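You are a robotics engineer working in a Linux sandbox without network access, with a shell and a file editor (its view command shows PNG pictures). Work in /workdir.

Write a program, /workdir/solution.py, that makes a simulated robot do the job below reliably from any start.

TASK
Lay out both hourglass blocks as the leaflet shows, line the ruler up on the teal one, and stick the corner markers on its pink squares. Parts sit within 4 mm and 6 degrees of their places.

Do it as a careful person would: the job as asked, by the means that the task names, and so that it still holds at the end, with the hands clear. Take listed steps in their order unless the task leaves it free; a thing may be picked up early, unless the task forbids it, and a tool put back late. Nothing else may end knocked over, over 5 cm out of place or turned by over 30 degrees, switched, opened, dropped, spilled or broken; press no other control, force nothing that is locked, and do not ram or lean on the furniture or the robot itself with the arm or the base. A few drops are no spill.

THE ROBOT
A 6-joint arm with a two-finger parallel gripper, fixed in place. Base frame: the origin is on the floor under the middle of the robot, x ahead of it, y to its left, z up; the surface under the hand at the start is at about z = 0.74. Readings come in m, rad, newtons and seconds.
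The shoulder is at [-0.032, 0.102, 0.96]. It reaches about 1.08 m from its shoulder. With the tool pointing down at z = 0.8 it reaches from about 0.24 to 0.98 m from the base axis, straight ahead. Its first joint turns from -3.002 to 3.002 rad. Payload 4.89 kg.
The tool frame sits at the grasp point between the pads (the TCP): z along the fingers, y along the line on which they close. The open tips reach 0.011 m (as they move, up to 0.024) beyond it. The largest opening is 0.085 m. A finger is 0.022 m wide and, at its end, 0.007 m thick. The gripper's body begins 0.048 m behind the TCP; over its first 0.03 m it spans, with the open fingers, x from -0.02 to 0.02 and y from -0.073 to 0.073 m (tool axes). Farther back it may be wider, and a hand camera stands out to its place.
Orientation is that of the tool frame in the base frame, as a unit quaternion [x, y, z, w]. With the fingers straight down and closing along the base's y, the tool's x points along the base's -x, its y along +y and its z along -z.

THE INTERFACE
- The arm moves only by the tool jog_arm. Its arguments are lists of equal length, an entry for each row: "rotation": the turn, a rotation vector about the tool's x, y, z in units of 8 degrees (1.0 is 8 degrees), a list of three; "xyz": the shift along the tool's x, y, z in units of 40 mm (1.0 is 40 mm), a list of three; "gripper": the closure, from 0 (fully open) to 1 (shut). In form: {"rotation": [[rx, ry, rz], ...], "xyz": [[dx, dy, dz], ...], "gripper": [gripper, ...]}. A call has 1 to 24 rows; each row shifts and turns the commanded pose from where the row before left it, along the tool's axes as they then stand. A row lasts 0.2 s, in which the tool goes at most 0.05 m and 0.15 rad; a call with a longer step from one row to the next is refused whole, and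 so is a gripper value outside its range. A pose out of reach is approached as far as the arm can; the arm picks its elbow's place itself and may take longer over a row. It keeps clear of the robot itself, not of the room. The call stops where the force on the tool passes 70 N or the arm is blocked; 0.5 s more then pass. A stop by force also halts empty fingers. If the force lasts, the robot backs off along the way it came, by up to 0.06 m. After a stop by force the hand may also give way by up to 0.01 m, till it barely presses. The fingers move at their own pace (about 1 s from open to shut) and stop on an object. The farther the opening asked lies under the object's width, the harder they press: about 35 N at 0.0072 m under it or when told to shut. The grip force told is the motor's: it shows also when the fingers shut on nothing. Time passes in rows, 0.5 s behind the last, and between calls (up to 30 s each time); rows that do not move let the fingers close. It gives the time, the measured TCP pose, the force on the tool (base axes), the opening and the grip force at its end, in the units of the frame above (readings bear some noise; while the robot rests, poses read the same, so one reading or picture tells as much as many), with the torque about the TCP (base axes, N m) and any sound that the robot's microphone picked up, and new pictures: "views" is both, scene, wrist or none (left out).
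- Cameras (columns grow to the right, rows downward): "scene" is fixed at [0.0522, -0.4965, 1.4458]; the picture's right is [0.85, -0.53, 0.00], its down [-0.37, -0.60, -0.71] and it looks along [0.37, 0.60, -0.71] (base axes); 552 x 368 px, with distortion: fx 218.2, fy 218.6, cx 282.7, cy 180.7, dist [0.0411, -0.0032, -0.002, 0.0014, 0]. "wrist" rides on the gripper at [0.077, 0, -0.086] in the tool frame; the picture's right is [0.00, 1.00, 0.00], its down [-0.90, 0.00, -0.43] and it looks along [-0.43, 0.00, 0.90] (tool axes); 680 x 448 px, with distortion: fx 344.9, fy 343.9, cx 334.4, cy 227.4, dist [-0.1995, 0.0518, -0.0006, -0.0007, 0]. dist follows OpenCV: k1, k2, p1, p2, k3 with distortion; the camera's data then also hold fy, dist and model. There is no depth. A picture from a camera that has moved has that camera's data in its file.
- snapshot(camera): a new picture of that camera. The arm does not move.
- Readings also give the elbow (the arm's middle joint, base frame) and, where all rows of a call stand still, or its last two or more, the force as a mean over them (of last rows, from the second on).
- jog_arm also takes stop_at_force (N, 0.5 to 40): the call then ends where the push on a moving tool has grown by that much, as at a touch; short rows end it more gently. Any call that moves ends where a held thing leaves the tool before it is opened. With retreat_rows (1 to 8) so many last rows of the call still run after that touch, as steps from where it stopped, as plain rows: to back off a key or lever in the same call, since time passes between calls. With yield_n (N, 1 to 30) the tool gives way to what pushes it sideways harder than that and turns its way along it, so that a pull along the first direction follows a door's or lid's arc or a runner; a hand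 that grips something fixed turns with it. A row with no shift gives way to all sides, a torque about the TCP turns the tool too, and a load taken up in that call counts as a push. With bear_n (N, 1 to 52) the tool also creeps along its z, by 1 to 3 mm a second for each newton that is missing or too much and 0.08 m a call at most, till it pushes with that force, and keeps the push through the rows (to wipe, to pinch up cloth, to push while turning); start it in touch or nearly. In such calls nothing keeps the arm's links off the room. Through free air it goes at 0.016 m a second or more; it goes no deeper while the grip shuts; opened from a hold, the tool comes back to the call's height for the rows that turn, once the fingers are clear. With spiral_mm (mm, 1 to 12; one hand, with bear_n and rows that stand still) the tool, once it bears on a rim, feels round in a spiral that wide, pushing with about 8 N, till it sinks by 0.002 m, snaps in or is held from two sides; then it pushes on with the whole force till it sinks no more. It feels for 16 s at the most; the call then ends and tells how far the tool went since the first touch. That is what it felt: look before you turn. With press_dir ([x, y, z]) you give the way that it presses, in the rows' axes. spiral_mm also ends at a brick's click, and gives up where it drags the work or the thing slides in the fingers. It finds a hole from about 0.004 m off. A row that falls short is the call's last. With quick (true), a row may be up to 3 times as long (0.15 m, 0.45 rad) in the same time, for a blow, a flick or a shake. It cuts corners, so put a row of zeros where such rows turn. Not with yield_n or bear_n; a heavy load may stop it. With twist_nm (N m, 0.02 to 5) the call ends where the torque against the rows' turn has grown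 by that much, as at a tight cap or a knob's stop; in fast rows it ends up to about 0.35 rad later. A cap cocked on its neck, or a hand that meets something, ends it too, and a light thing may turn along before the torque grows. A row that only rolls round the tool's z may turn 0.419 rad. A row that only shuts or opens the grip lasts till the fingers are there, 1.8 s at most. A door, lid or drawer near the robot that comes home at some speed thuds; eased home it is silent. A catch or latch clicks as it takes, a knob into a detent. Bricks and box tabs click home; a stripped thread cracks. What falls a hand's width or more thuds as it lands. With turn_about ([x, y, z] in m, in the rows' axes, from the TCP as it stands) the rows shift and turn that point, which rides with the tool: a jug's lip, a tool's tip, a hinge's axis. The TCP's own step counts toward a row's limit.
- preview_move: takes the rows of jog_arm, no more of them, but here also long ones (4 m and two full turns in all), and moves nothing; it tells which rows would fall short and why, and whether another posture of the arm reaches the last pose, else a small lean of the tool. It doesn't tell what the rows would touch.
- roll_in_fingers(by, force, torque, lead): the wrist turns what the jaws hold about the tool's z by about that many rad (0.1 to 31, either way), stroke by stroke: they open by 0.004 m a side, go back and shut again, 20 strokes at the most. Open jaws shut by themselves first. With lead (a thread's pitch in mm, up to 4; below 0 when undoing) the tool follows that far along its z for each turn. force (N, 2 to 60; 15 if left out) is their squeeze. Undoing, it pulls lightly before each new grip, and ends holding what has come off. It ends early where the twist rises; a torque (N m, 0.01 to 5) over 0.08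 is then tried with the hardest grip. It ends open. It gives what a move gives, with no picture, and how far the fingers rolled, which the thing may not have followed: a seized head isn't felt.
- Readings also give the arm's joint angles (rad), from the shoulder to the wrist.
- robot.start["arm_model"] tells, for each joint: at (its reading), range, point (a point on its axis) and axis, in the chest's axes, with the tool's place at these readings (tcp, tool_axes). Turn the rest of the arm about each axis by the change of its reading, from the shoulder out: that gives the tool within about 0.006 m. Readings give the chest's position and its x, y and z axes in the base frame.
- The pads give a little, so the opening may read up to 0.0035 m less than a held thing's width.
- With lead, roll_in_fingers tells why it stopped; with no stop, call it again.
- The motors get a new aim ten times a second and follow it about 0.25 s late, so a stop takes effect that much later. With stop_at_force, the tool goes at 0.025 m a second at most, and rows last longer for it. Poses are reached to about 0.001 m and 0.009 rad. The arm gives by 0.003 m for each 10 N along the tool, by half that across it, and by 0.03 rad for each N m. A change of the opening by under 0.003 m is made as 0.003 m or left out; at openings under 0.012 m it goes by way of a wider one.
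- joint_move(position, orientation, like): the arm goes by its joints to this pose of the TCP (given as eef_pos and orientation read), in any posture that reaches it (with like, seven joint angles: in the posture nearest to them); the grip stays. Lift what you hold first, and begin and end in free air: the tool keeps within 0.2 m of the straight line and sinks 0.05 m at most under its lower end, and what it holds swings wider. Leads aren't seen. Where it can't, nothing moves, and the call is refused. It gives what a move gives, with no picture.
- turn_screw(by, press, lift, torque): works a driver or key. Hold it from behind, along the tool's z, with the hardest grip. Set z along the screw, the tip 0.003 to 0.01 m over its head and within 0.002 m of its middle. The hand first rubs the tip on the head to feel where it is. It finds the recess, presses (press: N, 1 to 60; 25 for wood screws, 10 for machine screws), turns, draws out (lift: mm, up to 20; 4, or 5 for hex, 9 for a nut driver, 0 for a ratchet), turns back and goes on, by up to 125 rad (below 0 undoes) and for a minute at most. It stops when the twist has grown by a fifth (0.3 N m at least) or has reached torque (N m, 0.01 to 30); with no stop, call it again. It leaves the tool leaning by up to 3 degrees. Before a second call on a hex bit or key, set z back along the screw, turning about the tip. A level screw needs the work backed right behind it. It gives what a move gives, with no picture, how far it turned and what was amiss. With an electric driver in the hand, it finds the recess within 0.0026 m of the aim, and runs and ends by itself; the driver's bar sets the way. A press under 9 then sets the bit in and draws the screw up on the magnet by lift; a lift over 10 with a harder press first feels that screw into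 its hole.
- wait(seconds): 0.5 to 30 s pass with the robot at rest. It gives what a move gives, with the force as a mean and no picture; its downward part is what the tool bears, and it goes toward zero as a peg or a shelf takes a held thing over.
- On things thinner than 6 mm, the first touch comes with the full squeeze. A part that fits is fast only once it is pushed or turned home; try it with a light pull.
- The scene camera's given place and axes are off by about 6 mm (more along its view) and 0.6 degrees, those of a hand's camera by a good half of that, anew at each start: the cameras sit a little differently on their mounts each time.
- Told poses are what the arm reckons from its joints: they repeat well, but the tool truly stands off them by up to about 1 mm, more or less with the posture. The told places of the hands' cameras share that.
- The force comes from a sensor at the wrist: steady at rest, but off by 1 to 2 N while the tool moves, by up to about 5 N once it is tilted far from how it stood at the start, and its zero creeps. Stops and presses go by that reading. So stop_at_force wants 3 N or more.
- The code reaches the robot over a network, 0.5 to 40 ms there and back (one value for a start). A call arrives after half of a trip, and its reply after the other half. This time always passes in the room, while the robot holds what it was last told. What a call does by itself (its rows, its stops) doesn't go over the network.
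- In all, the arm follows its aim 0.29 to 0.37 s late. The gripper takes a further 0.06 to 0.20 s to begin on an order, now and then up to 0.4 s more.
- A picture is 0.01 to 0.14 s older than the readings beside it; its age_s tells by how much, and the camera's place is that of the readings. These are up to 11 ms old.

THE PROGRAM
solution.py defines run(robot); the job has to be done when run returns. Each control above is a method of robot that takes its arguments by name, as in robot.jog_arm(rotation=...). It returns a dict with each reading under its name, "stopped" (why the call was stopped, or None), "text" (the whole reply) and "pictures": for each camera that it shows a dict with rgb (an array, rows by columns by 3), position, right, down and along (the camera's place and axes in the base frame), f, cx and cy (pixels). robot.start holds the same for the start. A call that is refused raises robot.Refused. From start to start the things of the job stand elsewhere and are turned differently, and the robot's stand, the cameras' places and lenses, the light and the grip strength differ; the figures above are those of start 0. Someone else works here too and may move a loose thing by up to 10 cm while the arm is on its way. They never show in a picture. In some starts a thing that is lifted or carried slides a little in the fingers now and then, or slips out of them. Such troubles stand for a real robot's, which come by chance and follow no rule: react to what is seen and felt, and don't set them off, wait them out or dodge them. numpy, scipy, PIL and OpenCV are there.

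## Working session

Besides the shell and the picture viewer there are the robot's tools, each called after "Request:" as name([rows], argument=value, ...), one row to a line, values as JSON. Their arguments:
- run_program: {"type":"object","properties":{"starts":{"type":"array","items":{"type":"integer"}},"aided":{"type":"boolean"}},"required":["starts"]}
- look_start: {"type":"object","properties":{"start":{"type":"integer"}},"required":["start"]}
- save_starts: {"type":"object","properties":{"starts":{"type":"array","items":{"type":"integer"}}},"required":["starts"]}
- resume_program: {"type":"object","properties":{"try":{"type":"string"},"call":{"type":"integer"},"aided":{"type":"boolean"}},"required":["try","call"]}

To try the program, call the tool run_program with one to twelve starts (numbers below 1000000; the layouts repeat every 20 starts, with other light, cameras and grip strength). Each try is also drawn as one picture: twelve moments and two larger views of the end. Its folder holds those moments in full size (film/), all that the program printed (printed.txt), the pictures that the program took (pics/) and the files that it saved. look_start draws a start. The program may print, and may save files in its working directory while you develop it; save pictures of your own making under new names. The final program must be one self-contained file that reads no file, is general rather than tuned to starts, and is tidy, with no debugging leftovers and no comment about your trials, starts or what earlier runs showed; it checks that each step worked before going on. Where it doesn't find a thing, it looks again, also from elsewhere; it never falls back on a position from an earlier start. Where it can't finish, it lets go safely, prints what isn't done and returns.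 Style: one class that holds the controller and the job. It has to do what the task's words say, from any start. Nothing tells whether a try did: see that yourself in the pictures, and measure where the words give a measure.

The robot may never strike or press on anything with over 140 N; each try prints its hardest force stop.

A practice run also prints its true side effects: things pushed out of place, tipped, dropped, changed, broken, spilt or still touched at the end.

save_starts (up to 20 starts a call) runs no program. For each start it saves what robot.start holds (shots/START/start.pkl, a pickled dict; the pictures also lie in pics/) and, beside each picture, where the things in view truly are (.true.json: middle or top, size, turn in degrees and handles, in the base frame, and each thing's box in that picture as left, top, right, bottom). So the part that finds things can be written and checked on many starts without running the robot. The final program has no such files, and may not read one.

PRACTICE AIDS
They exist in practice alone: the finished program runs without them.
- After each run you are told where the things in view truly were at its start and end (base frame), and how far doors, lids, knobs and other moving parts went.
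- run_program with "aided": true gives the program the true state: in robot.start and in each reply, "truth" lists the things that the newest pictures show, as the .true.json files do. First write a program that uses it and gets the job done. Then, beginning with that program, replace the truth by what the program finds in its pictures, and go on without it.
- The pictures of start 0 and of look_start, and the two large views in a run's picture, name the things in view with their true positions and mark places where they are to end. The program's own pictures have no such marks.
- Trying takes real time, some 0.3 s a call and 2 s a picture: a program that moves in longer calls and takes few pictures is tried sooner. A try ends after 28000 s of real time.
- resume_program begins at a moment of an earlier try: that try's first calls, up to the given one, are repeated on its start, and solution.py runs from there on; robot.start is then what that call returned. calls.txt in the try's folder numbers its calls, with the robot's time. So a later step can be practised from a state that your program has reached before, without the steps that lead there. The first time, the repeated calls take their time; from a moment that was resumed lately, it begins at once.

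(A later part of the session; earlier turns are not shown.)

```bash
cd /workdir && cat src/a_head.py src/b_init.py src/c_vision.py
```

```text
"""Lays out two hourglass blocks, lines the ruler up on the teal one and sticks on its corner markers.

Poses are 4x4 matrices in the base frame unless their name says otherwise. The layout board's frame
lies in the middle of its top, x to the right and y toward the back fence. A part's frame lies in the
middle of its underside; a patch's apex points along its -y. The hand's frame is the tool's, turned
upright: z points away from the fingers and x away from the camera.
"""
from itertools import product
from types import SimpleNamespace

import cv2
import numpy as np
from scipy.spatial.transform import Rotation

MM = 0.001
DEG = np.pi / 180
UP = np.array([0.0, 0.0, 1.0])
HAND_TO_TOOL = np.diag([-1.0, 1.0, -1.0, 1.0])

# The kit.
INCH = 25.4 * MM
BLOCK = 4.5 * INCH
BLOCK_CENTRES = ((-92.85 * MM, 12.85 * MM), (62.15 * MM, 12.85 * MM))
BOARD = np.array([(-165, -90), (165, -90), (165, 90), (-165, 90)]) * MM
BOARD_THICKNESS = 12 * MM
MAT_THICKNESS = 8 * MM
DESK_HEIGHT = 0.74
FENCES = np.array([(-157.7, 70.4, 161.4, 77.6), (-157.7, -44.2, -150.5, 70.4),
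                   (-2.7, -44.2, 4.6, 70.4)]) * MM
FENCE_HEIGHT = 4 * MM
PATCH_CORNERS = np.array([(-55.9, 27.5), (0.0, -28.4), (55.9, 27.5)]) * MM
PATCH_FROM_CENTRE = 29.15 * MM
RULER_HALF = 3 * INCH
PINK_SQUARES = np.array([(48.1, 66.2), (48.1, -48.1), (-66.2, -48.1)]) * MM
PINK_HALF = 10 * MM
KNOB = np.array([8.8, -8.8]) * MM
KNOB_TOP = 27 * MM
MARKER_HALF = 9.4 * MM
THICKNESS = {"patch": 8 * MM, "marker": 9 * MM, "ruler": 3 * MM}
OUTLINE = {"patch": PATCH_CORNERS,
           "marker": np.array([(-1, -1), (1, -1), (1, 1), (-1, 1)]) * MARKER_HALF,
           "ruler": np.array([(-1, -1), (1, -1), (1, 1), (-1, 1)]) * RULER_HALF}
GRIP_WIDTH = {"patch": 55 * MM, "marker": 19 * MM, "ruler": 22 * MM}
MAT = np.array([-0.42, -0.21, 0.42, 0.10])
DESK_FRONT = -0.245
LEAFLET_HALF = 0.3
LEAFLET_FOOT = 0.116

# The leaflet's order: each block's colours, and for each side its outward turn and how far from its
# place a patch is set down so that the fingers have room. From there it is slid home.
BLOCK_COLOURS = (("navy", "white", "navy", "white"), ("white", "teal", "white", "teal"))
SIDES = (("left", 90 * DEG, (13 * MM, -4 * MM)), ("back", 0.0, (18 * MM, -13 * MM)),
         ("right", -90 * DEG, (14 * MM, -12 * MM)), ("front", 180 * DEG, (0.0, -25 * MM)))

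# How near its place a part is brought, and how near it has to be in the end.
GOOD = {"patch": (2.0 * MM, 2.5 * DEG), "ruler": (1.8 * MM, 1.0 * DEG), "marker": (1.8 * MM, 3.5 * DEG)}
ALLOWED = (3.2 * MM, 4.5 * DEG)
SLIDING = (45 * MM, 2.5 * DEG)

# The tilts, in degrees, at which a part that leans on an edge is looked for.
TILTS = {"patch": (8, 16, 24), "marker": (12, 24, 36, 48), "ruler": (6,)}

# How far a fit may shift and turn a part that lies anyhow, and one that lies flat at a known height.
ANY_WAY = (0.005, 0.005, 0.005, 0.15, 0.15, 0.1)
FLAT = (0.005, 0.005, 0, 0, 0, 0.1)

# The hand: how far the fingertips reach beyond the TCP at each opening; the half width, thickness and
# height over the tip of a pad and of its backing; and where the camera rides.
FULL_OPENING = 85 * MM
TIP_REACH = np.array([(0, 23.9), (21, 24.1), (34, 23.1), (51, 20.9), (59, 19), (68, 17), (85, 11)]) * MM
FINGER_HALF_WIDTH = 11 * MM
FINGER_THICKNESS = 8 * MM
FINGER_TIERS = ((FINGER_HALF_WIDTH, FINGER_THICKNESS, 0.0), (8 * MM, 12.5 * MM, 2.5 * MM))
CAMERA_PLACE = np.array([-0.077, 0.0, 0.086])
CAMERA_ALONG = np.array([0.43, 0.0, -0.903])
WRIST_LIMIT = 162 * DEG

# How far the hand may lean when it lays a part, and how far the fingertips may stay above their usual depth.
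MOST_LEAN = {"patch": 20 * DEG, "marker": 10 * DEG, "ruler": 25 * DEG}
MOST_RISE = {"patch": 3.2 * MM, "marker": 4.2 * MM, "ruler": 3.2 * MM}


def frame(x=0.0, y=0.0, z=0.0, yaw=0.0):
    """A level pose."""
    c, s = np.cos(yaw), np.sin(yaw)
    return np.array([[c, -s, 0, x], [s, c, 0, y], [0, 0, 1, z], [0, 0, 0, 1.0]])


def twist(shift=(0, 0, 0), turn=(0, 0, 0)):
    """The pose made of a shift and a rotation vector."""
    pose = np.eye(4)
    pose[:3, :3] = cv2.Rodrigues(np.array(turn, float))[0]
    pose[:3, 3] = shift
    return pose


def between(start, end):
    """The pose `end` as seen from `start`."""
    return np.linalg.solve(start, end)


def transform(pose, points):
    return np.asarray(points, float) @ pose[:3, :3].T + pose[:3, 3]


def turn_of(pose):
    return Rotation.from_matrix(pose[:3, :3]).as_rotvec()


def yaw_of(pose):
    return np.arctan2(pose[1, 0] - pose[0, 1], pose[0, 0] + pose[1, 1])


def tilt_of(pose):
    return np.arccos(min(1.0, abs(pose[2, 2])))


def levelled(pose):
    return frame(*pose[:3, 3], yaw_of(pose))


def raised(pose, height):
    """The pose lifted to at least a height."""
    return frame(z=max(0.0, height - pose[2, 3])) @ pose


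def distance(first, second):
    """The level distance between two poses."""
    return np.linalg.norm(first[:2, 3] - second[:2, 3])


def wrap(angle, period=2 * np.pi):
    return (angle + period / 2) % period - period / 2


def rectangle(x0, y0, x1, y1):
    return np.array([(x0, y0), (x1, y0), (x1, y1), (x0, y1)])


def square(half, x=0.0, y=0.0):
    return rectangle(x - half, y - half, x + half, y + half)


def at_height(outline, *heights):
    """The corners of an outline at each of the heights."""
    return np.array([(x, y, z) for z in heights for x, y in outline])


def shared(first, second):
    """The corners of the area that two convex sets of points share, seen from above."""
    hulls = [cv2.convexHull((points[:, :2] / MM).astype(np.float32)) for points in (first, second)]
    area, corners = cv2.intersectConvexConvex(*hulls)
    return corners.reshape(-1, 2) * MM if area > 0.5 else np.empty((0, 2))


def overlap(first, second):
    return len(shared(first, second)) > 0


def tip_reach(opening):
    return np.interp(opening, *TIP_REACH.T)


class HourglassJob:
    """The controller and the job."""

    def __init__(self, robot):
        self.robot = robot
        self.state = robot.start
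        self.aim = self.hand()
        self.asked_opening = FULL_OPENING
        self.mount = np.eye(4)
        self.shapes = self.kit_shapes()
        self.steps = self.leaflet_steps()
        self.board = None
        self.mat = None
        self.parts = []
        self.held = None
        self.failures = []
        self.unsearched = []
        self.base_axis = np.add(self.state["chest position"], robot.start["arm_model"]["point"][0])[:2]
        x, y = self.aim[:2, 3] - self.base_axis
        self.arm_offset = np.hypot(x, y) * np.sin(np.arctan2(y, x) - self.state["joint angles"][0])

    # ------------------------------------------------------------------ the arm

    def hand(self):
        turn = Rotation.from_quat(self.state["orientation"]).as_rotvec()
        return twist(self.state["eef_pos"], turn) @ HAND_TO_TOOL

    def opening(self):
        return self.state["grip_width"]

    def arm_heading(self, place):
        """The direction in which the arm stretches when the hand is over a place."""
        x, y = place[:2] - self.base_axis
        return np.arctan2(y, x) - np.arcsin(np.clip(self.arm_offset / np.hypot(x, y), -1, 1))

    def wrist_turn(self, hand):
        return wrap(yaw_of(hand) - self.arm_heading(hand[:3, 3]))

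    def route(self, start, goal, step):
        """Hand poses along a straight line that bends round the arm's base and never overturns the wrist."""
        ends = np.array([start[:3, 3], goal[:3, 3]])
        nearest = min(0.32, *np.linalg.norm(ends[:, :2] - self.base_axis, axis=1))
        turns = [self.wrist_turn(start), self.wrist_turn(goal)]
        leans = np.array([turn_of(between(levelled(pose), pose)) for pose in (start, goal)])

        def pose_at(share):
            place = ends[0] + share * (ends[1] - ends[0])
            outward = place[:2] - self.base_axis
            place[:2] = self.base_axis + outward * max(1.0, nearest / np.linalg.norm(outward))
            yaw = self.arm_heading(place) + turns[0] + share * (turns[1] - turns[0])
            return frame(*place, yaw) @ twist(turn=leans[0] + share * (leans[1] - leans[0]))

        count = 1
        while True:
            poses = [pose_at(share) for share in np.linspace(0, 1, count + 1)]
            steps = [between(a, b) for a, b in zip(poses, poses[1:])]
            excess = max(max(np.linalg.norm(s[:3, 3]) / step, np.linalg.norm(turn_of(s)) / 0.13) for s in steps)
            if excess <= 1:
                return poses[1:]
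            count = int(np.ceil(count * excess))

    def rows(self, poses):
        """The arguments of jog_arm that lead from each pose to the next."""
        steps = [between(a @ HAND_TO_TOOL, b @ HAND_TO_TOOL) for a, b in zip(poses, poses[1:])]
        return {"xyz": [(s[:3, 3] / 0.04).tolist() for s in steps],
                "rotation": [(turn_of(s) / (8 * DEG)).tolist() for s in steps],
                "gripper": [float(np.clip(1 - self.asked_opening / FULL_OPENING, 0, 1))] * len(steps)}

    def follow(self, poses, **options):
        """Moves the hand through the poses; tells whether it went all the way."""
        for first in range(0, len(poses), 24):
            leg = poses[first:first + 24]
            self.state = self.robot.jog_arm(**self.rows([self.aim, *leg]), **options)
            miss = np.linalg.norm(between(leg[-1], self.hand())[:3, 3])
            if self.state["stopped"] or "out of reach" in self.state["text"] or miss > 6 * MM:
                self.aim = self.hand()
                return False
            self.aim = leg[-1]
        return True

    def move(self, goal, step=0.04, **options):
        return self.follow(self.route(self.aim, goal, step) + [goal], **options)

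    def move_exactly(self, goal, step=0.04):
        """Moves, then takes out what the joints' stickiness has left over; tells whether the hand is there."""
        arrived = self.move(goal, step)
        for _ in range(3):
            error = between(self.hand(), goal)
            if not arrived or np.linalg.norm(error[:3, 3]) < 0.7 * MM and np.linalg.norm(turn_of(error)) < 0.6 * DEG:
                break
            arrived = self.move(self.aim @ error)
        return arrived and distance(self.hand(), goal) < 2.5 * MM

    def set_opening(self, opening):
        self.asked_opening = min(opening, FULL_OPENING)
        self.follow([self.aim])

    def travel(self, goal, height):
        """Goes to a pose by way of a height at which the fingers clear everything."""
        if distance(self.aim, goal) < 0.02 and abs(wrap(yaw_of(goal) - yaw_of(self.aim))) < 10 * DEG:
            return self.move(goal)
        stops = [self.aim, raised(self.aim, height), raised(goal, height), goal]
        poses = [pose for a, b in zip(stops, stops[1:]) if not np.allclose(a, b) for pose in self.route(a, b, 0.04)]
        return self.follow(poses + [goal])

    def reachable(self, *goals):
        """Whether the arm can go to each of the poses in turn."""
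        poses = [self.aim]
        for goal in goals:
            route = self.route(poses[-1], goal, 0.1)
            poses += route[::-(len(route) // 8 + 1)][::-1]
        try:
            return "would fall short" not in self.robot.preview_move(**self.rows(poses))["text"]
        except self.robot.Refused:
            return False

    def leaflet_overlap(self, hand, opening):
        """How far the hand reaches into the space behind the mat in which the leaflet may lean."""
        tip, side = tip_reach(opening), opening / 2 + FINGER_THICKNESS
        corners = np.vstack([at_height(rectangle(-0.012, -side, 0.012, side), -tip),
                             at_height(rectangle(-0.021, -side - 0.027, 0.021, side + 0.027), 0.037 - tip),
                             at_height(rectangle(-0.105, -0.025, 0.06, 0.025), 0.075),
                             at_height(square(0.05), 0.25)])
        x, y, z = transform(between(self.mat, hand), corners).T
        return np.max((y - LEAFLET_FOOT - 0.53 * z)[(abs(x) < LEAFLET_HALF) & (z < 0.28)], initial=0.0)

    def can_look_from(self, hand):
        return self.leaflet_overlap(hand, FULL_OPENING) == 0 and self.reachable(hand)

    def travel_height(self):
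        """The hand's height at which whatever it carries clears everything on the desk."""
        tops = [corners[:, 2].max() for corners in self.obstacles(self.parts)]
        return max(self.board[2, 3] + 0.02, *tops) + 0.048

    @staticmethod
    def looking_at(place, yaw, gap, pitch=0.0, roll=0.0):
        """The hand's pose from which the camera sees a place, `gap` away, clear of the fingers."""
        hand = frame(yaw=yaw) @ twist(turn=(0, pitch, 0)) @ twist(turn=(roll, 0, 0))
        sight = transform(twist(turn=(0, 10 * DEG, 0)), CAMERA_ALONG)
        return twist(place - transform(hand, CAMERA_PLACE + gap * sight)) @ hand

    def look(self):
        return self.view_of(self.robot.snapshot(camera="wrist")["pictures"]["wrist"])

    def look_at(self, place, yaw, gap, rolls=(0.0,)):
        """A picture of a place from as nearly straight above as the arm can manage, or rolled to one side."""
        for pitch, roll in product(np.array([10, 0, -10, -20, -30]) * DEG, rolls):
            pose = self.looking_at(place, yaw, gap, pitch, roll)
            if self.can_look_from(pose):
                self.travel(pose, self.travel_height())
                break
        return self.look()

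    # ------------------------------------------------------------------ shapes

    @staticmethod
    def shape(lines, spacing):
        """Sample points along lines given as (from, to, kind, side).

        Kind is 0 for an edge, 1 for a bright line and -1 for a dark one. A line with a side shows
        only from that side.
        """
        rows = []
        for index, (start, end, kind, side) in enumerate(lines):
            start, end = np.array(start, float), np.array(end, float)
            length = np.linalg.norm(end - start)
            for share in np.linspace(0, 1, max(2, int(length / spacing)) + 4)[2:-2]:
                rows.append([*(start + share * (end - start)), *((end - start) / length), *side, kind, index])
        rows = np.array(rows)
        return SimpleNamespace(points=rows[:, :3], tangents=rows[:, 3:6], sides=rows[:, 6:9],
                               kinds=rows[:, 9], lines=rows[:, 10].astype(int))

    @staticmethod
    def ring(outline, z, kind=0, outside_only=False):
        """The lines round an anticlockwise outline."""
        return [((*a, z), (*b, z), kind, (b[1] - a[1], a[0] - b[0], 0) if outside_only else (0, 0, 0))
                for a, b in zip(outline, np.roll(outline, -1, axis=0))]

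    def kit_shapes(self):
        """What the cameras see of each thing. A part's first lines run round its top."""
        anywhere = (0, 0, 0)
        rim = self.ring(BOARD, 0)
        board = list(rim)
        for x, y in BLOCK_CENTRES:
            corners = at_height(square(BLOCK / 2, x, y), 0)
            board += [(corners[i], corners[j], 1, anywhere) for i, j in ((0, 1), (1, 2), (0, 2), (1, 3))]
< truncated lines 350-452 >
...pose, shape.points)
        pixels = self.project(view, points)
        directions = self.project(view, transform(pose, shape.points + shape.tangents * MM)) - pixels
        directions /= np.linalg.norm(directions, axis=1, keepdims=True) + 1e-9
        facing = np.sum((shape.sides @ pose[:3, :3].T) * (self.camera(view)[:3, 3] - points), axis=1) >= 0
        return pixels, directions, facing & self.in_sight(view, pixels)

    def colour_at(self, view, points):
        """The typical colour at those of the points that can be seen; None if most are hidden."""
        pixels = self.project(view, points)
        seen = self.in_sight(view, pixels, 1)
        return np.median(self.sample(view.rgb, pixels[seen]), axis=0) + 3 if seen.mean() > 0.3 else None

    # ------------------------------------------------------------------ finding shapes

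    def matches(self, view, shape, area, half_size, cell, yaws, count, least):
        """Level poses in the plane of `area` at which the shape's top lines lie on edges, best first."""
        top = ~shape.sides.any(axis=1) | (shape.points[:, 2] == FENCE_HEIGHT)
        points, tangents = shape.points[top], shape.tangents[top]
        radius = int(np.linalg.norm(points[:, :2], axis=1).max() / cell) + 2
        cells = (np.array(half_size) / cell).astype(int)
        xs, ys = (np.arange(-n - radius, n + radius + 1) * cell for n in cells)
        plane = np.dstack([*np.meshgrid(xs, ys), np.full((len(ys), len(xs)), np.median(points[:, 2]))])
        pixels = self.project(view, transform(area, plane))
        pixel_size = np.linalg.norm(self.camera(view)[:3, 3] - area[:3, 3]) / view.focal[0]
        smooth = cv2.GaussianBlur(view.rgb, (0, 0), max(0.3, 0.4 * cell / pixel_size))
        seen = cv2.erode(self.in_sight(view, pixels, 1).astype(np.uint8), np.ones((5, 5), np.uint8))
        field = self.edge_field(self.sample(smooth, pixels)) * seen[..., None]
        best = np.full((2 * cells[1] + 1, 2 * cells[0] + 1), -1.0, np.float32)
        best_yaw = np.zeros_like(best)
        for yaw in yaws:
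            spots = (transform(frame(yaw=yaw), points)[:, :2] / cell).round().astype(int) + radius
            stencil = np.zeros((2 * radius + 1, 2 * radius + 1, 2), np.float32)
            np.add.at(stencil, (spots[:, 1], spots[:, 0]), self.doubled(transform(frame(yaw=yaw), tangents)))
            score = cv2.matchTemplate(field, stencil, cv2.TM_CCORR) / len(points)
            best_yaw[score > best] = yaw
            best = np.maximum(best, score)
        peaks = np.argwhere((best == cv2.dilate(best, np.ones((9, 9), np.uint8))) & (best > least))
        peaks = peaks[np.argsort(-best[tuple(peaks.T)])][:count]
        return [area @ frame(xs[col + radius], ys[row + radius], 0, best_yaw[row, col]) for row, col in peaks]

    def best_shift(self, view, shape, pose, shifts):
        """How well one of the shifts brings the shape's lines onto edges, and the pose after it."""
        pixels, directions, seen = self.drawn(view, shape, pose)
        if seen.sum() < 10:
            return 0.0, pose
        moves = self.project(view, pose[:3, 3] + shifts) - self.project(view, pose[:3, 3])
        field = self.sample(view.field, pixels[seen][None] + moves[:, None])
        scores = np.einsum("spc,pc->s", field, self.doubled(directions[seen])) / (seen.sum() + 10)
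        return scores.max(), frame(*shifts[scores.argmax()]) @ pose

    def search(self, views, shape, poses, radius, spread):
        """The best fit that starts from one of the poses, shifted level by up to `radius`.

        The first view tells the shift, and a second one how far along the line of sight the shape is.
        """
        sight = poses[0][:3, 3] - self.camera(views[0])[:3, 3]
        step = 1.5 * np.linalg.norm(sight) / views[0].focal[0]
        offsets = np.arange(-int(radius / step), int(radius / step) + 1) * step
        across = np.array(list(product(offsets, offsets, [0.0])))
        along = np.arange(-25, 26)[:, None] * MM * sight / np.linalg.norm(sight)
        scored = []
        for pose in poses:
            total = 0.0
            for view, shifts in zip(views, (across, along)):
                score, pose = self.best_shift(view, shape, pose, shifts)
                total += score
            scored.append((total, pose))
        best = sorted(scored, key=lambda entry: -entry[0])[:len(poses) // 40 + 1]
        return max((self.fit(views, shape, pose, spread, (4, 3, 2, 2)) for _, pose in best),
                   key=lambda pose: sum(self.support(view, shape, pose) for view in views))

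    def trace(self, view, shape, pose, reach):
        """Looks across each line, `reach` pixels to both sides, for where the picture really has it."""
        pixels, directions, seen = self.drawn(view, shape, pose)
        index = np.flatnonzero(seen)
        if len(index) == 0:
            return None
        pixels, directions, kinds = pixels[index], directions[index], shape.kinds[index, None]
        normals = directions[:, ::-1] * (-1, 1)
        across = np.arange(-2 * reach - 7, 2 * reach + 8) / 2
        grid = (pixels[:, None, None] + across[None, :, None, None] * normals[:, None, None]
                + np.array([-1.5, 0, 1.5])[None, None, :, None] * directions[:, None, None])
        profile = cv2.GaussianBlur(self.sample(view.rgb, grid).mean(axis=2), (7, 1), 1.2)
        grey = profile.mean(axis=2)
        edge = np.linalg.norm(profile[:, 5:-3] - profile[:, 3:-5], axis=2) / np.sqrt(3)
        ridge = (grey[:, 4:-4] - (grey[:, 8:] + grey[:, :-8]) / 2) * kinds
        response = np.where(kinds == 0, edge, ridge) / (grey.mean(axis=1, keepdims=True) + 20)
        left, middle, right = response[:, :-2], response[:, 1:-1], response[:, 2:]
        across = across[5:-5]
        appeal = np.where((middle >= left) & (middle > right) & (middle > 0), middle / (abs(middle) + 0.06), 0)
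        pick = np.arange(len(index)), np.argmax(appeal * np.exp(-(across / reach) ** 2), axis=1)
        bend = np.minimum(left[pick] - 2 * middle[pick] + right[pick], -1e-6)
        offset = across[pick[1]] + np.clip(0.25 * (left[pick] - right[pick]) / bend, -0.5, 0.5)
        strength = np.where(appeal[pick] > 0, middle[pick], 0)
        return SimpleNamespace(view=view, index=index, normals=normals, offset=offset, strength=strength,
                               pixels=pixels + offset[:, None] * normals)

    def fit(self, views, shape, guess, spread, reaches=(4, 2, 2), mount_spread=None, sightings=None):
        """The pose at which the shape's lines lie best on those in the views.

        `spread` tells how far the pose may differ from the guess, along and about its own axes.
        With `mount_spread` the camera's mounting is fitted as well. `sightings` tell where each
        view by itself has the shape, if that may be far from the guess.
        """
        spread = np.array([*spread, *(mount_spread or ())]) + 1e-9
        first_mount, values = self.mount, np.zeros(len(spread))

        def poses(values):
            change = values * spread
            mount = first_mount @ twist(change[6:9], change[9:]) if mount_spread else first_mount
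            return guess @ twist(change[:3], change[3:6]), mount

        def misses(values, traces):
            pose, mount = poses(values)
            return np.concatenate([
                np.sum((self.project(t.view, transform(pose, shape.points[t.index]), t.view.told @ mount)
                        - t.pixels) * t.normals, axis=1) for t in traces])

        for reach in reaches:
            starts, sightings = sightings or [poses(values)[0]] * len(views), None
            traces = [t for t in (self.trace(view, shape, start, reach) for view, start in zip(views, starts)) if t]
            if not traces:
                break
            strength = np.concatenate([t.strength for t in traces])
            miss = misses(values, traces)
            slopes = np.stack([misses(values + step, traces) - miss for step in np.eye(len(values)) * 0.01], 1) * 100
            change = np.zeros(len(values))
            for scale in (reach / 2, reach / 3, reach / 4, reach / 4):
                weight = strength ** 2 / (strength ** 2 + 0.03 ** 2) / (1 + ((miss + slopes @ change) / scale) ** 2)
                change = -np.linalg.solve(slopes.T * weight @ slopes + np.eye(len(values)),
                                          slopes.T * weight @ miss + values)
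            values = values + change
            self.mount = poses(values)[1]
        return poses(values)[0]

    def support(self, view, shape, pose, kind=None, slack=1.2):
        """The share of the shape's points that lie on a line in the picture, to within `slack` pixels.

        For a patch or marker it is the least share among its sides, each of which has to be in sight.
        """
        traced = self.trace(view, shape, pose, 2)
        if traced is None or len(traced.index) < 20:
            return 0.0
        good = (abs(traced.offset) < slack) & (traced.strength > 0.02)
        if kind not in ("patch", "marker"):
            return good.mean()
        lines, shares = len(OUTLINE[kind]), []
        for line in range(lines):
            # A top edge may not stand out from the side below it, whose foot then shows instead.
            options = [good[shape.lines[traced.index] == twin] for twin in (line, line + lines)]
            shares.append(max(option.sum() / max(len(option), 5) for option in options))
        return min(shares)

    def colour_of(self, view, kind, pose):
        """The colour of a patch or marker, or "pink" for a ruler's squares; None if it is none of the kit's."""
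        if kind == "ruler":
            colours = [self.colour_at(view, transform(pose, at_height(square(PINK_HALF / 2, x, y), 0)))
                       for x, y in PINK_SQUARES]
            pink = [c[0] > 1.12 * c[1] and c[2] > 0.92 * c[1] for c in colours if c is not None]
            return "pink" if sum(pink) >= 2 else None
        inside = self.colour_at(view, self.scaled_outline(kind, pose, 0.3, 0.65))
        if inside is None:
            return None
        green, blue = np.log(inside[1] / inside[0]), np.log(inside[2] / inside[1])
        if kind == "patch" and green > 0.3 and blue < 0.27:
            return "teal"
        if kind == "patch" and blue > 0.32:
            return "navy"
        return "white" if abs(green) < 0.24 and abs(blue) < 0.27 and inside[2] > 80 else None

    @staticmethod
    def scaled_outline(kind, pose, *scales):
        """Points on a part's top outline, shrunk or grown about its middle."""
        outline = OUTLINE[kind]
        middle = outline.mean(axis=0)
        rim = np.linspace(outline, np.roll(outline, -1, axis=0), 8, endpoint=False).reshape(-1, 2) - middle
        return transform(pose, at_height(np.vstack([middle + rim * scale for scale in scales]), THICKNESS[kind]))

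    def stands_out(self, view, part, pose):
        """Whether a part's top is even and unlike what is round it, which printed outlines and letters are not."""
        tones = []
        for scales in ((0.3, 0.6), (1.5 if part.kind == "patch" else 2.0,)):
            pixels = self.project(view, self.scaled_outline(part.kind, pose, *scales))
            pixels = pixels[self.in_sight(view, pixels, 1)]
            if len(pixels) < 6:
                return False
            tones.append(np.log(self.sample(view.rgb, pixels) + 20))
        top = np.median(tones[0], axis=0)
        inside, outside = (np.linalg.norm(tone - top, axis=1) for tone in tones)
        unlike = top[2] - tones[1][:, 2] > 0.08 if part.colour == "white" else outside > 0.15
        return np.mean(unlike) > 0.6 and np.percentile(inside, 75) < 0.6 * np.median(outside)

    def is_there(self, view, part, pose):
        """Whether the picture shows the part at this pose."""
        return (self.support(view, self.shapes[part.kind], pose, part.kind) > 0.5
                and self.colour_of(view, part.kind, pose) == part.colour
                and (part.kind == "ruler" or self.stands_out(view, part, pose)))

    @staticmethod
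    def variants(kind, pose, tilts=()):
        """A part's pose, turned about its middle by small steps and tilted every way by each of the tilts."""
        grain, count = {"patch": (3, 5), "marker": (7.5, 6), "ruler": (1.5, 8)}[kind]
        leans = [(0, 0, 0)] + [(tilt * np.cos(way), tilt * np.sin(way), 0)
                               for tilt in np.array(tilts) * DEG for way in np.arange(0, 360, 30) * DEG]
        middle = UP * THICKNESS[kind] / 2
        return [pose @ twist(middle, lean) @ frame(*-middle, turn * grain * DEG)
                for turn in range(-count, count + 1) for lean in leans]

    def locate(self, views, part):
        """A part's pose from two views, looked for lying flat and then leaning; None if it isn't there."""
        kind, shape = part.kind, self.shapes[part.kind]

        def merit(pose):
            if any(self.is_mirage(view, part, pose) or not self.is_there(view, part, pose) for view in views):
                return 0.0
            return np.mean([self.support(view, shape, pose, sides) for view in views for sides in (None, kind)])

        poses = [self.search(views, shape, self.variants(kind, levelled(part.pose)), 15 * MM, ANY_WAY)]
        flat = self.fit(views, shape, self.settled(part, poses[0]), FLAT)
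        if merit(flat) > max(0.8, merit(poses[0]) - 0.06):
            return flat
        poses.append(self.search(views, shape, self.variants(kind, levelled(part.pose), TILTS[kind]), 15 * MM, ANY_WAY))
        poses += [self.fit(views, shape, frame(z=rise * MM) @ poses[-1], ANY_WAY, (6, 4, 2, 2)) for rise in (-3, 3, 6)]
        best = max(poses, key=merit)
        if merit(flat) > max(0.0, merit(best) - 0.06):
            return flat
        return best if merit(best) > 0 else None

    def parts_in(self, view, kind, area, half_size):
        """The parts of a kind that lie in a level area, the clearest first."""
        shape, found = self.shapes[kind], []
        cell, yaws, least = {"patch": (2 * MM, np.arange(0, 360, 5), 0.3),
                             "marker": (1.5 * MM, np.arange(0, 90, 10), 0.25),
                             "ruler": (2 * MM, np.arange(0, 360, 2), 0.1)}[kind]
        for guess in self.matches(view, shape, area, half_size, cell, yaws * DEG, 40, least):
            if self.colour_of(view, kind, guess) is None or any(distance(guess, p.pose) < 15 * MM for p in found):
                continue
            pose = self.fit([view], shape, guess, (0.005, 0.005, 0.004, 0.1, 0.1, 0.1), (6, 4, 2, 2))
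            part = SimpleNamespace(kind=kind, colour=self.colour_of(view, kind, pose), pose=pose, step=None,
                                   support=self.support(view, shape, pose, kind))
            if part.colour and self.is_there(view, part, pose):
                found.append(part)
        return sorted(found, key=lambda part: -part.support)[:1 if kind == "ruler" else None]
```

```bash
cd /workdir && sed -n 30,140p src/c_vision.py
```

```text
        board = list(rim)
        for x, y in BLOCK_CENTRES:
            corners = at_height(square(BLOCK / 2, x, y), 0)
            board += [(corners[i], corners[j], 1, anywhere) for i, j in ((0, 1), (1, 2), (0, 2), (1, 3))]
        board += [((x * MM, -0.08, 0), (x * MM, 0.068, 0), 1, anywhere) for x in (-20.4, 132.0, 157.4)]
        board += [((-0.16, y * MM, 0), (0.16, y * MM, 0), 1, anywhere) for y in (-57.0, -82.4)]
        for fence in FENCES:
            for top, foot in zip(self.ring(rectangle(*fence), FENCE_HEIGHT, outside_only=True),
                                 self.ring(rectangle(*fence), 0, outside_only=True)):
                if np.linalg.norm(top[3]) > BLOCK / 2:
                    board += [foot, (*top[:3], -np.array(top[3]))]
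        ruler = [line for x, y in PINK_SQUARES for line in self.ring(square(PINK_HALF, x, y), 0, -1)]
        for inches in range(1, 6):
            offset, end = inches * INCH - RULER_HALF, RULER_HALF if inches < 5 else INCH
            ruler += [((offset, RULER_HALF if inches < 5 else 2 * INCH, 0), (offset, -end, 0), -1, anywhere),
                      ((-RULER_HALF if inches < 5 else -2 * INCH, -offset, 0), (end, -offset, 0), -1, anywhere)]
        ruler.append(((-RULER_HALF, RULER_HALF, 0), (0, 0, 0), -1, anywhere))

        def prism(outline, height):
            return self.ring(outline, height) + self.ring(outline, 0, outside_only=True)

        return {"rim": self.shape(rim, 6 * MM), "board": self.shape(board, 5 * MM),
                "patch": self.shape(prism(PATCH_CORNERS, THICKNESS["patch"]), 2.5 * MM),
                "marker": self.shape(prism(square(MARKER_HALF), THICKNESS["marker"]), 1.2 * MM),
                "ruler": self.shape(ruler, 3 * MM)}

    # ------------------------------------------------------------------ pictures

    def view_of(self, picture, on_hand=True):
        """A picture with its camera's data and a mask of what the hand hides."""
        axes = np.stack([picture["right"], picture["down"], picture["along"]], axis=1)
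        told = twist(picture["position"], Rotation.from_matrix(axes).as_rotvec())
        rgb = np.asarray(picture["rgb"], np.float32)
        view = SimpleNamespace(
            rgb=rgb, told=told, on_hand=on_hand, hand=self.hand(), field=self.edge_field(rgb),
            focal=np.array([picture["f"], picture.get("fy", picture["f"])]),
            centre=np.array([picture["cx"], picture["cy"]]), lens=picture.get("dist", np.zeros(5)),
            hidden=np.zeros(rgb.shape[:2], np.uint8))
        if on_hand:
            inner, tip = self.opening() / 2, tip_reach(self.opening())
            for side in (-1, 1):
                for half_x, near, far, back, front in ((0.013, -0.001, 0.010, 0.04, -0.001),
                                                       (0.015, 0.006, 0.02, 0.05, 0.012),
                                                       (0.021, -0.008, 0.035, 0.07, 0.037)):
                    outline = rectangle(-half_x, side * (inner + near), half_x, side * (inner + far))
                    self.hide(view, view.hidden, transform(view.hand, at_height(outline, back - tip, front - tip)))
            view.hidden[-16:] = 1
        return view

    def camera(self, view):
        return view.told @ self.mount if view.on_hand else view.told

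    def project(self, view, points, camera=None):
        """The pixels at which points appear; far off the picture for points outside the lens's field."""
        camera = self.camera(view) if camera is None else camera
        local = (points - camera[:3, 3]) @ camera[:3, :3]
        depth = np.maximum(local[..., 2], 1e-3)
        x, y = local[..., 0] / depth, local[..., 1] / depth
        k1, k2, p1, p2, k3 = view.lens
        r2 = np.minimum(x * x + y * y, 4.0)
        scale = 1 + r2 * (k1 + r2 * (k2 + r2 * k3))
        pixels = np.stack([x * scale + 2 * p1 * x * y + p2 * (r2 + 2 * x * x),
                           y * scale + p1 * (r2 + 2 * y * y) + 2 * p2 * x * y], axis=-1)
        return np.clip(pixels * view.focal + view.centre, -3000, 3000)

    def hide(self, view, mask, corners):
        """Marks in the mask what a convex body covers."""
        pairs = np.linspace(corners[:, None], corners[None], 5).reshape(-1, 3)
        cv2.fillConvexPoly(mask, cv2.convexHull(self.project(view, pairs).round().astype(np.int32)), 1)

    def behind(self, view, bodies):
        """The same view with what the bodies cover masked too."""
        masked = SimpleNamespace(**vars(view))
        masked.hidden = view.hidden.copy()
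        for corners in bodies:
            self.hide(view, masked.hidden, corners)
        return masked

    @staticmethod
    def sample(image, pixels, border=0):
        """An image's values at an array of pixels."""
        grid = pixels.reshape(len(pixels), -1, 2).astype(np.float32)
        values = cv2.remap(image, grid, None, cv2.INTER_LINEAR, borderValue=border)
        return values.reshape(pixels.shape[:-1] + image.shape[2:])

    def in_sight(self, view, pixels, margin=3):
        height, width = view.hidden.shape
        inside = np.all((pixels > margin) & (pixels < (width - 1 - margin, height - 1 - margin)), axis=-1)
        return inside & (self.sample(view.hidden, pixels) == 0)

    @staticmethod
    def edge_field(rgb):
        """Each pixel's edge direction, its angle doubled, at a length that saturates with contrast."""
        image = cv2.GaussianBlur(np.log(rgb + 20), (0, 0), 0.8)
        dx, dy = (cv2.Sobel(image, cv2.CV_32F, *order, scale=1 / 8) for order in ((1, 0), (0, 1)))
        xx, yy, xy = (dx * dx).sum(axis=2), (dy * dy).sum(axis=2), (dx * dy).sum(axis=2)
        field = np.dstack([yy - xx, -2 * xy]) / (xx + yy + 0.04 ** 2)[..., None]
        return cv2.GaussianBlur(field, (0, 0), 0.8)

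    @staticmethod
    def doubled(directions):
        x, y = directions[:, 0], directions[:, 1]
        return np.stack([x * x - y * y, 2 * x * y], axis=1).astype(np.float32)

    def drawn(self, view, shape, pose):
        """A shape's points in a picture: pixels, line directions and which of them can be seen."""
        points = transform(pose, shape.points)
        pixels = self.project(view, points)
        directions = self.project(view, transform(pose, shape.points + shape.tangents * MM)) - pixels
        directions /= np.linalg.norm(directions, axis=1, keepdims=True) + 1e-9
        facing = np.sum((shape.sides @ pose[:3, :3].T) * (self.camera(view)[:3, 3] - points), axis=1) >= 0
```

```bash
cd /workdir && cat src/d_world.py
```

```text
    # ------------------------------------------------------------------ the board

    def board_guesses(self):
        """Where the scene camera sees something dark of the board's size, with its front toward the robot."""
        view = self.view_of(self.robot.start["pictures"]["scene"], on_hand=False)
        area = frame(0.55, 0.0, DESK_HEIGHT + MAT_THICKNESS + BOARD_THICKNESS)
        rim = np.linspace(BOARD, np.roll(BOARD, -1, axis=0), 8).reshape(-1, 2)
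        guesses = []
        for pose in self.matches(view, self.shapes["rim"], area, (0.4, 0.7), 5 * MM,
                                 np.arange(0, 180, 3) * DEG, 12, 0.25):
            inside, outside = (self.colour_at(view, transform(pose, at_height(rim * scale, 0))) for scale in (0.7, 1.3))
            if inside is not None and outside is not None and inside[0] < 0.7 * outside[0]:
                facing_away = pose[:2, 1] @ (pose[:2, 3] - self.base_axis) < 0
                guesses.append(pose @ frame(yaw=np.pi * facing_away))
        return guesses[:3]

    def board_in(self, view, area, half_size, yaws, height_spread=0.0):
        """The board's pose in a picture, or None."""
        shape, best, best_support = self.shapes["board"], None, 0.55
        for guess in self.matches(view, shape, area, half_size, 3 * MM, yaws, 4, 0.08):
            pose = self.fit([view], shape, guess, (0.01, 0.01, height_spread, 0, 0, 0.05), (8, 6, 4, 2, 2))
            support = self.support(view, shape, pose)
            if support > best_support and self.drawn(view, shape, pose)[2].sum() > 100:
                best, best_support = pose, support
        return best

    def find_board(self):
        """Looks where the scene camera points to, and failing that round the front of the robot."""
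        height = DESK_HEIGHT + MAT_THICKNESS + BOARD_THICKNESS
        sweep = [frame(*self.base_axis, height, bearing) @ frame(x=reach, yaw=-np.pi / 2)
                 for reach in (0.55, 0.7) for bearing in np.array([0, 30, 60, -30]) * DEG]
        for guess in self.board_guesses() + sweep:
            pose = self.looking_at(guess[:3, 3], yaw_of(guess) + np.pi / 2, 0.46)
            if abs(self.wrist_turn(pose)) < WRIST_LIMIT and self.reachable(pose):
                self.travel(pose, pose[2, 3])
                view = self.look()
                self.board = self.board_in(view, guess, (0.25, 0.2), np.arange(0, 360, 2) * DEG, 0.01)
                if self.board is not None:
                    return view
        return None

    def calibrate(self, first_view):
        """Looks at the board from several sides to learn how the hand's camera sits; tells whether that worked."""
        views = [first_view]
        for yaw, pitch, roll, gap in ((0, -15, 0, 0.26), (0, 10, 20, 0.24), (80, 10, 0, 0.24),
                                      (-80, 10, 0, 0.24), (0, 10, -20, 0.24)):
            pose = self.looking_at(self.board[:3, 3], yaw_of(self.board) + (90 + yaw) * DEG, gap,
                                   pitch * DEG, roll * DEG)
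            if self.can_look_from(pose) and self.move(pose):
                views.append(self.look())
        return len(views) > 3 and self.fit_mount(views)

    def fit_mount(self, views):
        """Fits the camera's mounting and the board's pose to views of the board; tells whether they all agree."""
        shape = self.shapes["board"]
        sightings = [self.board_in(view, self.board, (0.04, 0.04), np.arange(-3, 4) * DEG, 0.01) for view in views]
        pose = self.fit(views, shape, self.board, (0.01, 0.01, 0.01, 0.002, 0.002, 0.05), (10, 6, 4, 2, 2),
                        mount_spread=(0.004, 0.004, 0.006, 0.01, 0.01, 0.01),
                        sightings=[self.board if seen is None else seen for seen in sightings])
        if min(self.support(view, shape, pose) for view in views) > 0.7:
            self.board = levelled(pose)
            return True
        self.mount = np.eye(4)
        return False

    def track_board(self, view):
        """Updates the board's pose, and that of what is laid on it, from a picture; tells whether it shows there."""
        shape = self.shapes["board"]
        held = [self.cover(self.held.kind, view.hand @ self.held.in_hand)] if self.held else []
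        uncovered = self.behind(view, held + [self.cover(part.kind, part.pose) for part in self.parts])
        pose = self.fit([uncovered], shape, self.board, FLAT, (6, 4, 2, 2))
        if self.support(uncovered, shape, pose) < 0.6 or self.drawn(uncovered, shape, pose)[2].sum() < 60:
            pose = self.board_in(self.behind(view, held), self.board, (0.13, 0.13), np.arange(-45, 46, 1.5) * DEG)
            if pose is None:
                return False
        for part in self.parts:
            if part.step:
                part.pose = pose @ between(self.board, part.pose)
        self.board = pose
        return True

    def find_board_again(self):
        """Looks for the board from higher up, after it has gone from the close view."""
        for across, along in ((0, -0.03), (0, -0.15), (-0.15, -0.05), (0.15, -0.05)):
            place = transform(self.board, (across, along, 0))
            if self.track_board(self.look_at(place, yaw_of(self.mat) + np.pi / 2, 0.38)):
                return True
        return False

    # ------------------------------------------------------------------ the parts

    @staticmethod
    def body(kind, pose, margin=0.0):
        """The corners of a part, grown sideways by a margin."""
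        outline = (OUTLINE[kind][:, None] + square(margin)).reshape(-1, 2)
        return transform(pose, at_height(outline, 0, THICKNESS[kind]))

    def cover(self, kind, pose):
        """The corners of what can't be seen through in a part, with a margin; of the ruler, that is its knob."""
        if kind == "ruler":
            return transform(pose, at_height(square(13 * MM, *KNOB), 0, KNOB_TOP))
        return self.body(kind, pose, 2.5 * MM)

    def others(self, part):
        return [other for other in self.parts if other is not part]

    def obstacles(self, parts):
        """The corners of the mat, the board and the given parts, on all of which a finger could land."""
        fixed = [transform(self.mat, at_height(rectangle(*MAT), 0)), transform(self.board, at_height(BOARD, 0))]
        fixed += [transform(self.board, at_height(rectangle(*fence), FENCE_HEIGHT)) for fence in FENCES]
        return (fixed + [self.body(part.kind, part.pose) for part in parts]
                + [self.cover(part.kind, part.pose) for part in parts if part.kind == "ruler"])

    def headroom(self, face, parts):
        """The least height of a flat face above the desk and above all that lies under it."""
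        slope = np.linalg.lstsq(face[:, :2] - face[0, :2], face[:, 2] - face[0, 2], rcond=None)[0]
        heights = [face[0, 2] + (shared(face, other) - face[0, :2]) @ slope - other[:, 2].max()
                   for other in self.obstacles(parts)]
        return np.concatenate([face[:, 2] - (self.mat[2, 3] - MAT_THICKNESS), *heights]).min()

    def clearance(self, part, pose):
        """How far the middle of a part's underside would be above the desk, the boards, the ruler and what is laid."""
        solid = [other for other in self.others(part) if other.step or other.kind == "ruler"]
        return self.headroom(transform(pose, at_height(OUTLINE[part.kind] / 2, 0)), solid)

    def settled(self, part, pose):
        """The pose laid flat on what is under it."""
        level = frame(*transform(pose, UP * THICKNESS[part.kind])[:2], pose[2, 3], yaw_of(pose))
        return frame(z=-self.clearance(part, level)) @ level

    def meets_ruler(self, corners, parts):
        """Whether a ruler among the parts lies over or under an area."""
        return any(overlap(corners, self.body(part.kind, part.pose)) for part in parts if part.kind == "ruler")

    def is_mirage(self, view, part, pose):
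        """Whether an outline is only made of print and glare: it reaches into things, or the ruler's lines cross it."""
        inside = self.scaled_outline(part.kind, pose, 0.2, 0.35, 0.5)
        lines = np.linalg.norm(self.sample(view.field, self.project(view, inside)), axis=1).mean()
        return self.clearance(part, pose) < -2.7 * MM or lines > 0.2 and self.meets_ruler(inside, self.others(part))

    def twin_of(self, view, seen):
        """The known part, if any, that a sighting shows again."""
        def apart(part):
            tops = np.array([transform(p.pose, UP * THICKNESS[p.kind]) for p in (part, seen)])
            scale = np.linalg.norm(tops[1] - self.camera(view)[:3, 3]) / view.focal[0]
            return np.linalg.norm(np.subtract(*self.project(view, tops))) * scale

        return next((part for part in self.parts if (part.kind, part.colour) == (seen.kind, seen.colour)
                     and (part.kind == "ruler" or apart(part) < 15 * MM)), None)

    def is_on_print(self, seen):
        """Whether a sighting lies on the board or the ruler, whose printed lines can look like a part."""
        body = self.body(seen.kind, seen.pose)
        return overlap(body, transform(self.board, at_height(BOARD, 0))) or self.meets_ruler(body, self.parts)

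    def forget(self, part):
        self.parts = self.others(part)

    def scan(self, place, gap):
        """Looks at a place on the desk and notes the parts round it, on the mat or on top of the blocks."""
        area = frame(*place[:2], self.mat[2, 3], yaw_of(self.mat))
        target = area[:3, 3], yaw_of(area) + np.pi / 2, gap
        views, areas = [self.look_at(*target)], [(area, (0.58 * gap, 0.5 * gap))]
        if any(part.step for part in self.parts) and distance(area, self.board) < 0.3:
            areas.insert(0, (self.board @ frame(z=THICKNESS["patch"]), BOARD[2]))
        for kind, (area, half_size) in product(("ruler", "patch", "marker"), areas):
            for seen in self.parts_in(views[0], kind, area, half_size):
                twin, (x, y) = self.twin_of(views[0], seen), between(self.mat, seen.pose)[:2, 3]
                if twin and twin.step is None and seen.support > twin.support - 0.05:
                    twin.pose, twin.support = seen.pose, seen.support
                if twin or y < DESK_FRONT - 0.01 or abs(x) < LEAFLET_HALF and y > 0.15:
                    continue
                if kind != "ruler" and self.is_on_print(seen):
                    if len(views) == 1:
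                        views.append(self.look_at(*target, rolls=(15 * DEG, -15 * DEG)))
                    seen.pose = self.locate(views, seen)
                if seen.pose is not None and not self.twin_of(views[0], seen):
                    self.parts.append(seen)

    def survey(self, wanted=None):
        """Looks the desk over for loose parts; then again from nearer, till the wanted step has a promising one."""
        self.parts = [part for part in self.parts if part.step]
        for across in (0.0, 0.3, -0.32):
            self.scan(transform(self.mat, (across, -0.07, 0)), 0.47)
        further = [(0.0, 0.0), (-0.25, 0.03), (-0.25, -0.16), (-0.48, -0.14), (-0.48, 0.08), (0.0, -0.17),
                   (0.25, -0.16), (0.42, -0.14), (0.42, 0.08), (0.25, 0.03)]
        for place in further:
            if wanted is None or any(self.failures_at(part) == 0 for part in self.spares(wanted)):
                return
            self.scan(transform(self.mat, (*place, 0)), 0.3)

    def spares(self, step):
        return [p for p in self.parts if p.step is None and (p.kind, p.colour) == (step.kind, step.colour)]

    def failures_at(self, part):
        """How often picking has failed where a part lies."""
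        return sum(kind == part.kind and distance(pose, part.pose) < 20 * MM for kind, pose in self.failures)

    def free_spot(self, part):
        """The nearest level place on the mat that has room for a part and for the fingers round it."""
        cell = 5 * MM
        xs, ys = np.arange(MAT[0], MAT[2], cell), np.arange(MAT[1], MAT[3], cell)
        free = np.zeros((len(ys), len(xs)), np.uint8)
        free[1:-1, 1:-1] = 1
        for corners in self.obstacles(self.others(part))[1:]:
            cells = (transform(np.linalg.inv(self.mat), corners)[:, :2] - MAT[:2]) / cell
            cv2.fillConvexPoly(free, cv2.convexHull(cells.round().astype(np.int32)), 0)
        places = transform(self.mat, np.dstack([*np.meshgrid(xs, ys), np.zeros(free.shape)]))
        reach = np.linalg.norm(places[..., :2] - self.base_axis, axis=2)
        room = cv2.distanceTransform(free, cv2.DIST_L2, 5) * cell * ((reach > 0.34) & (reach < 0.88))
        needed = {"patch": 0.065, "marker": 0.04, "ruler": 0.11}[part.kind]
        merit = np.minimum(room, needed) - 0.01 * np.linalg.norm(places - part.pose[:3, 3], axis=2)
        return places[np.unravel_index(np.argmax(merit), merit.shape)]
```

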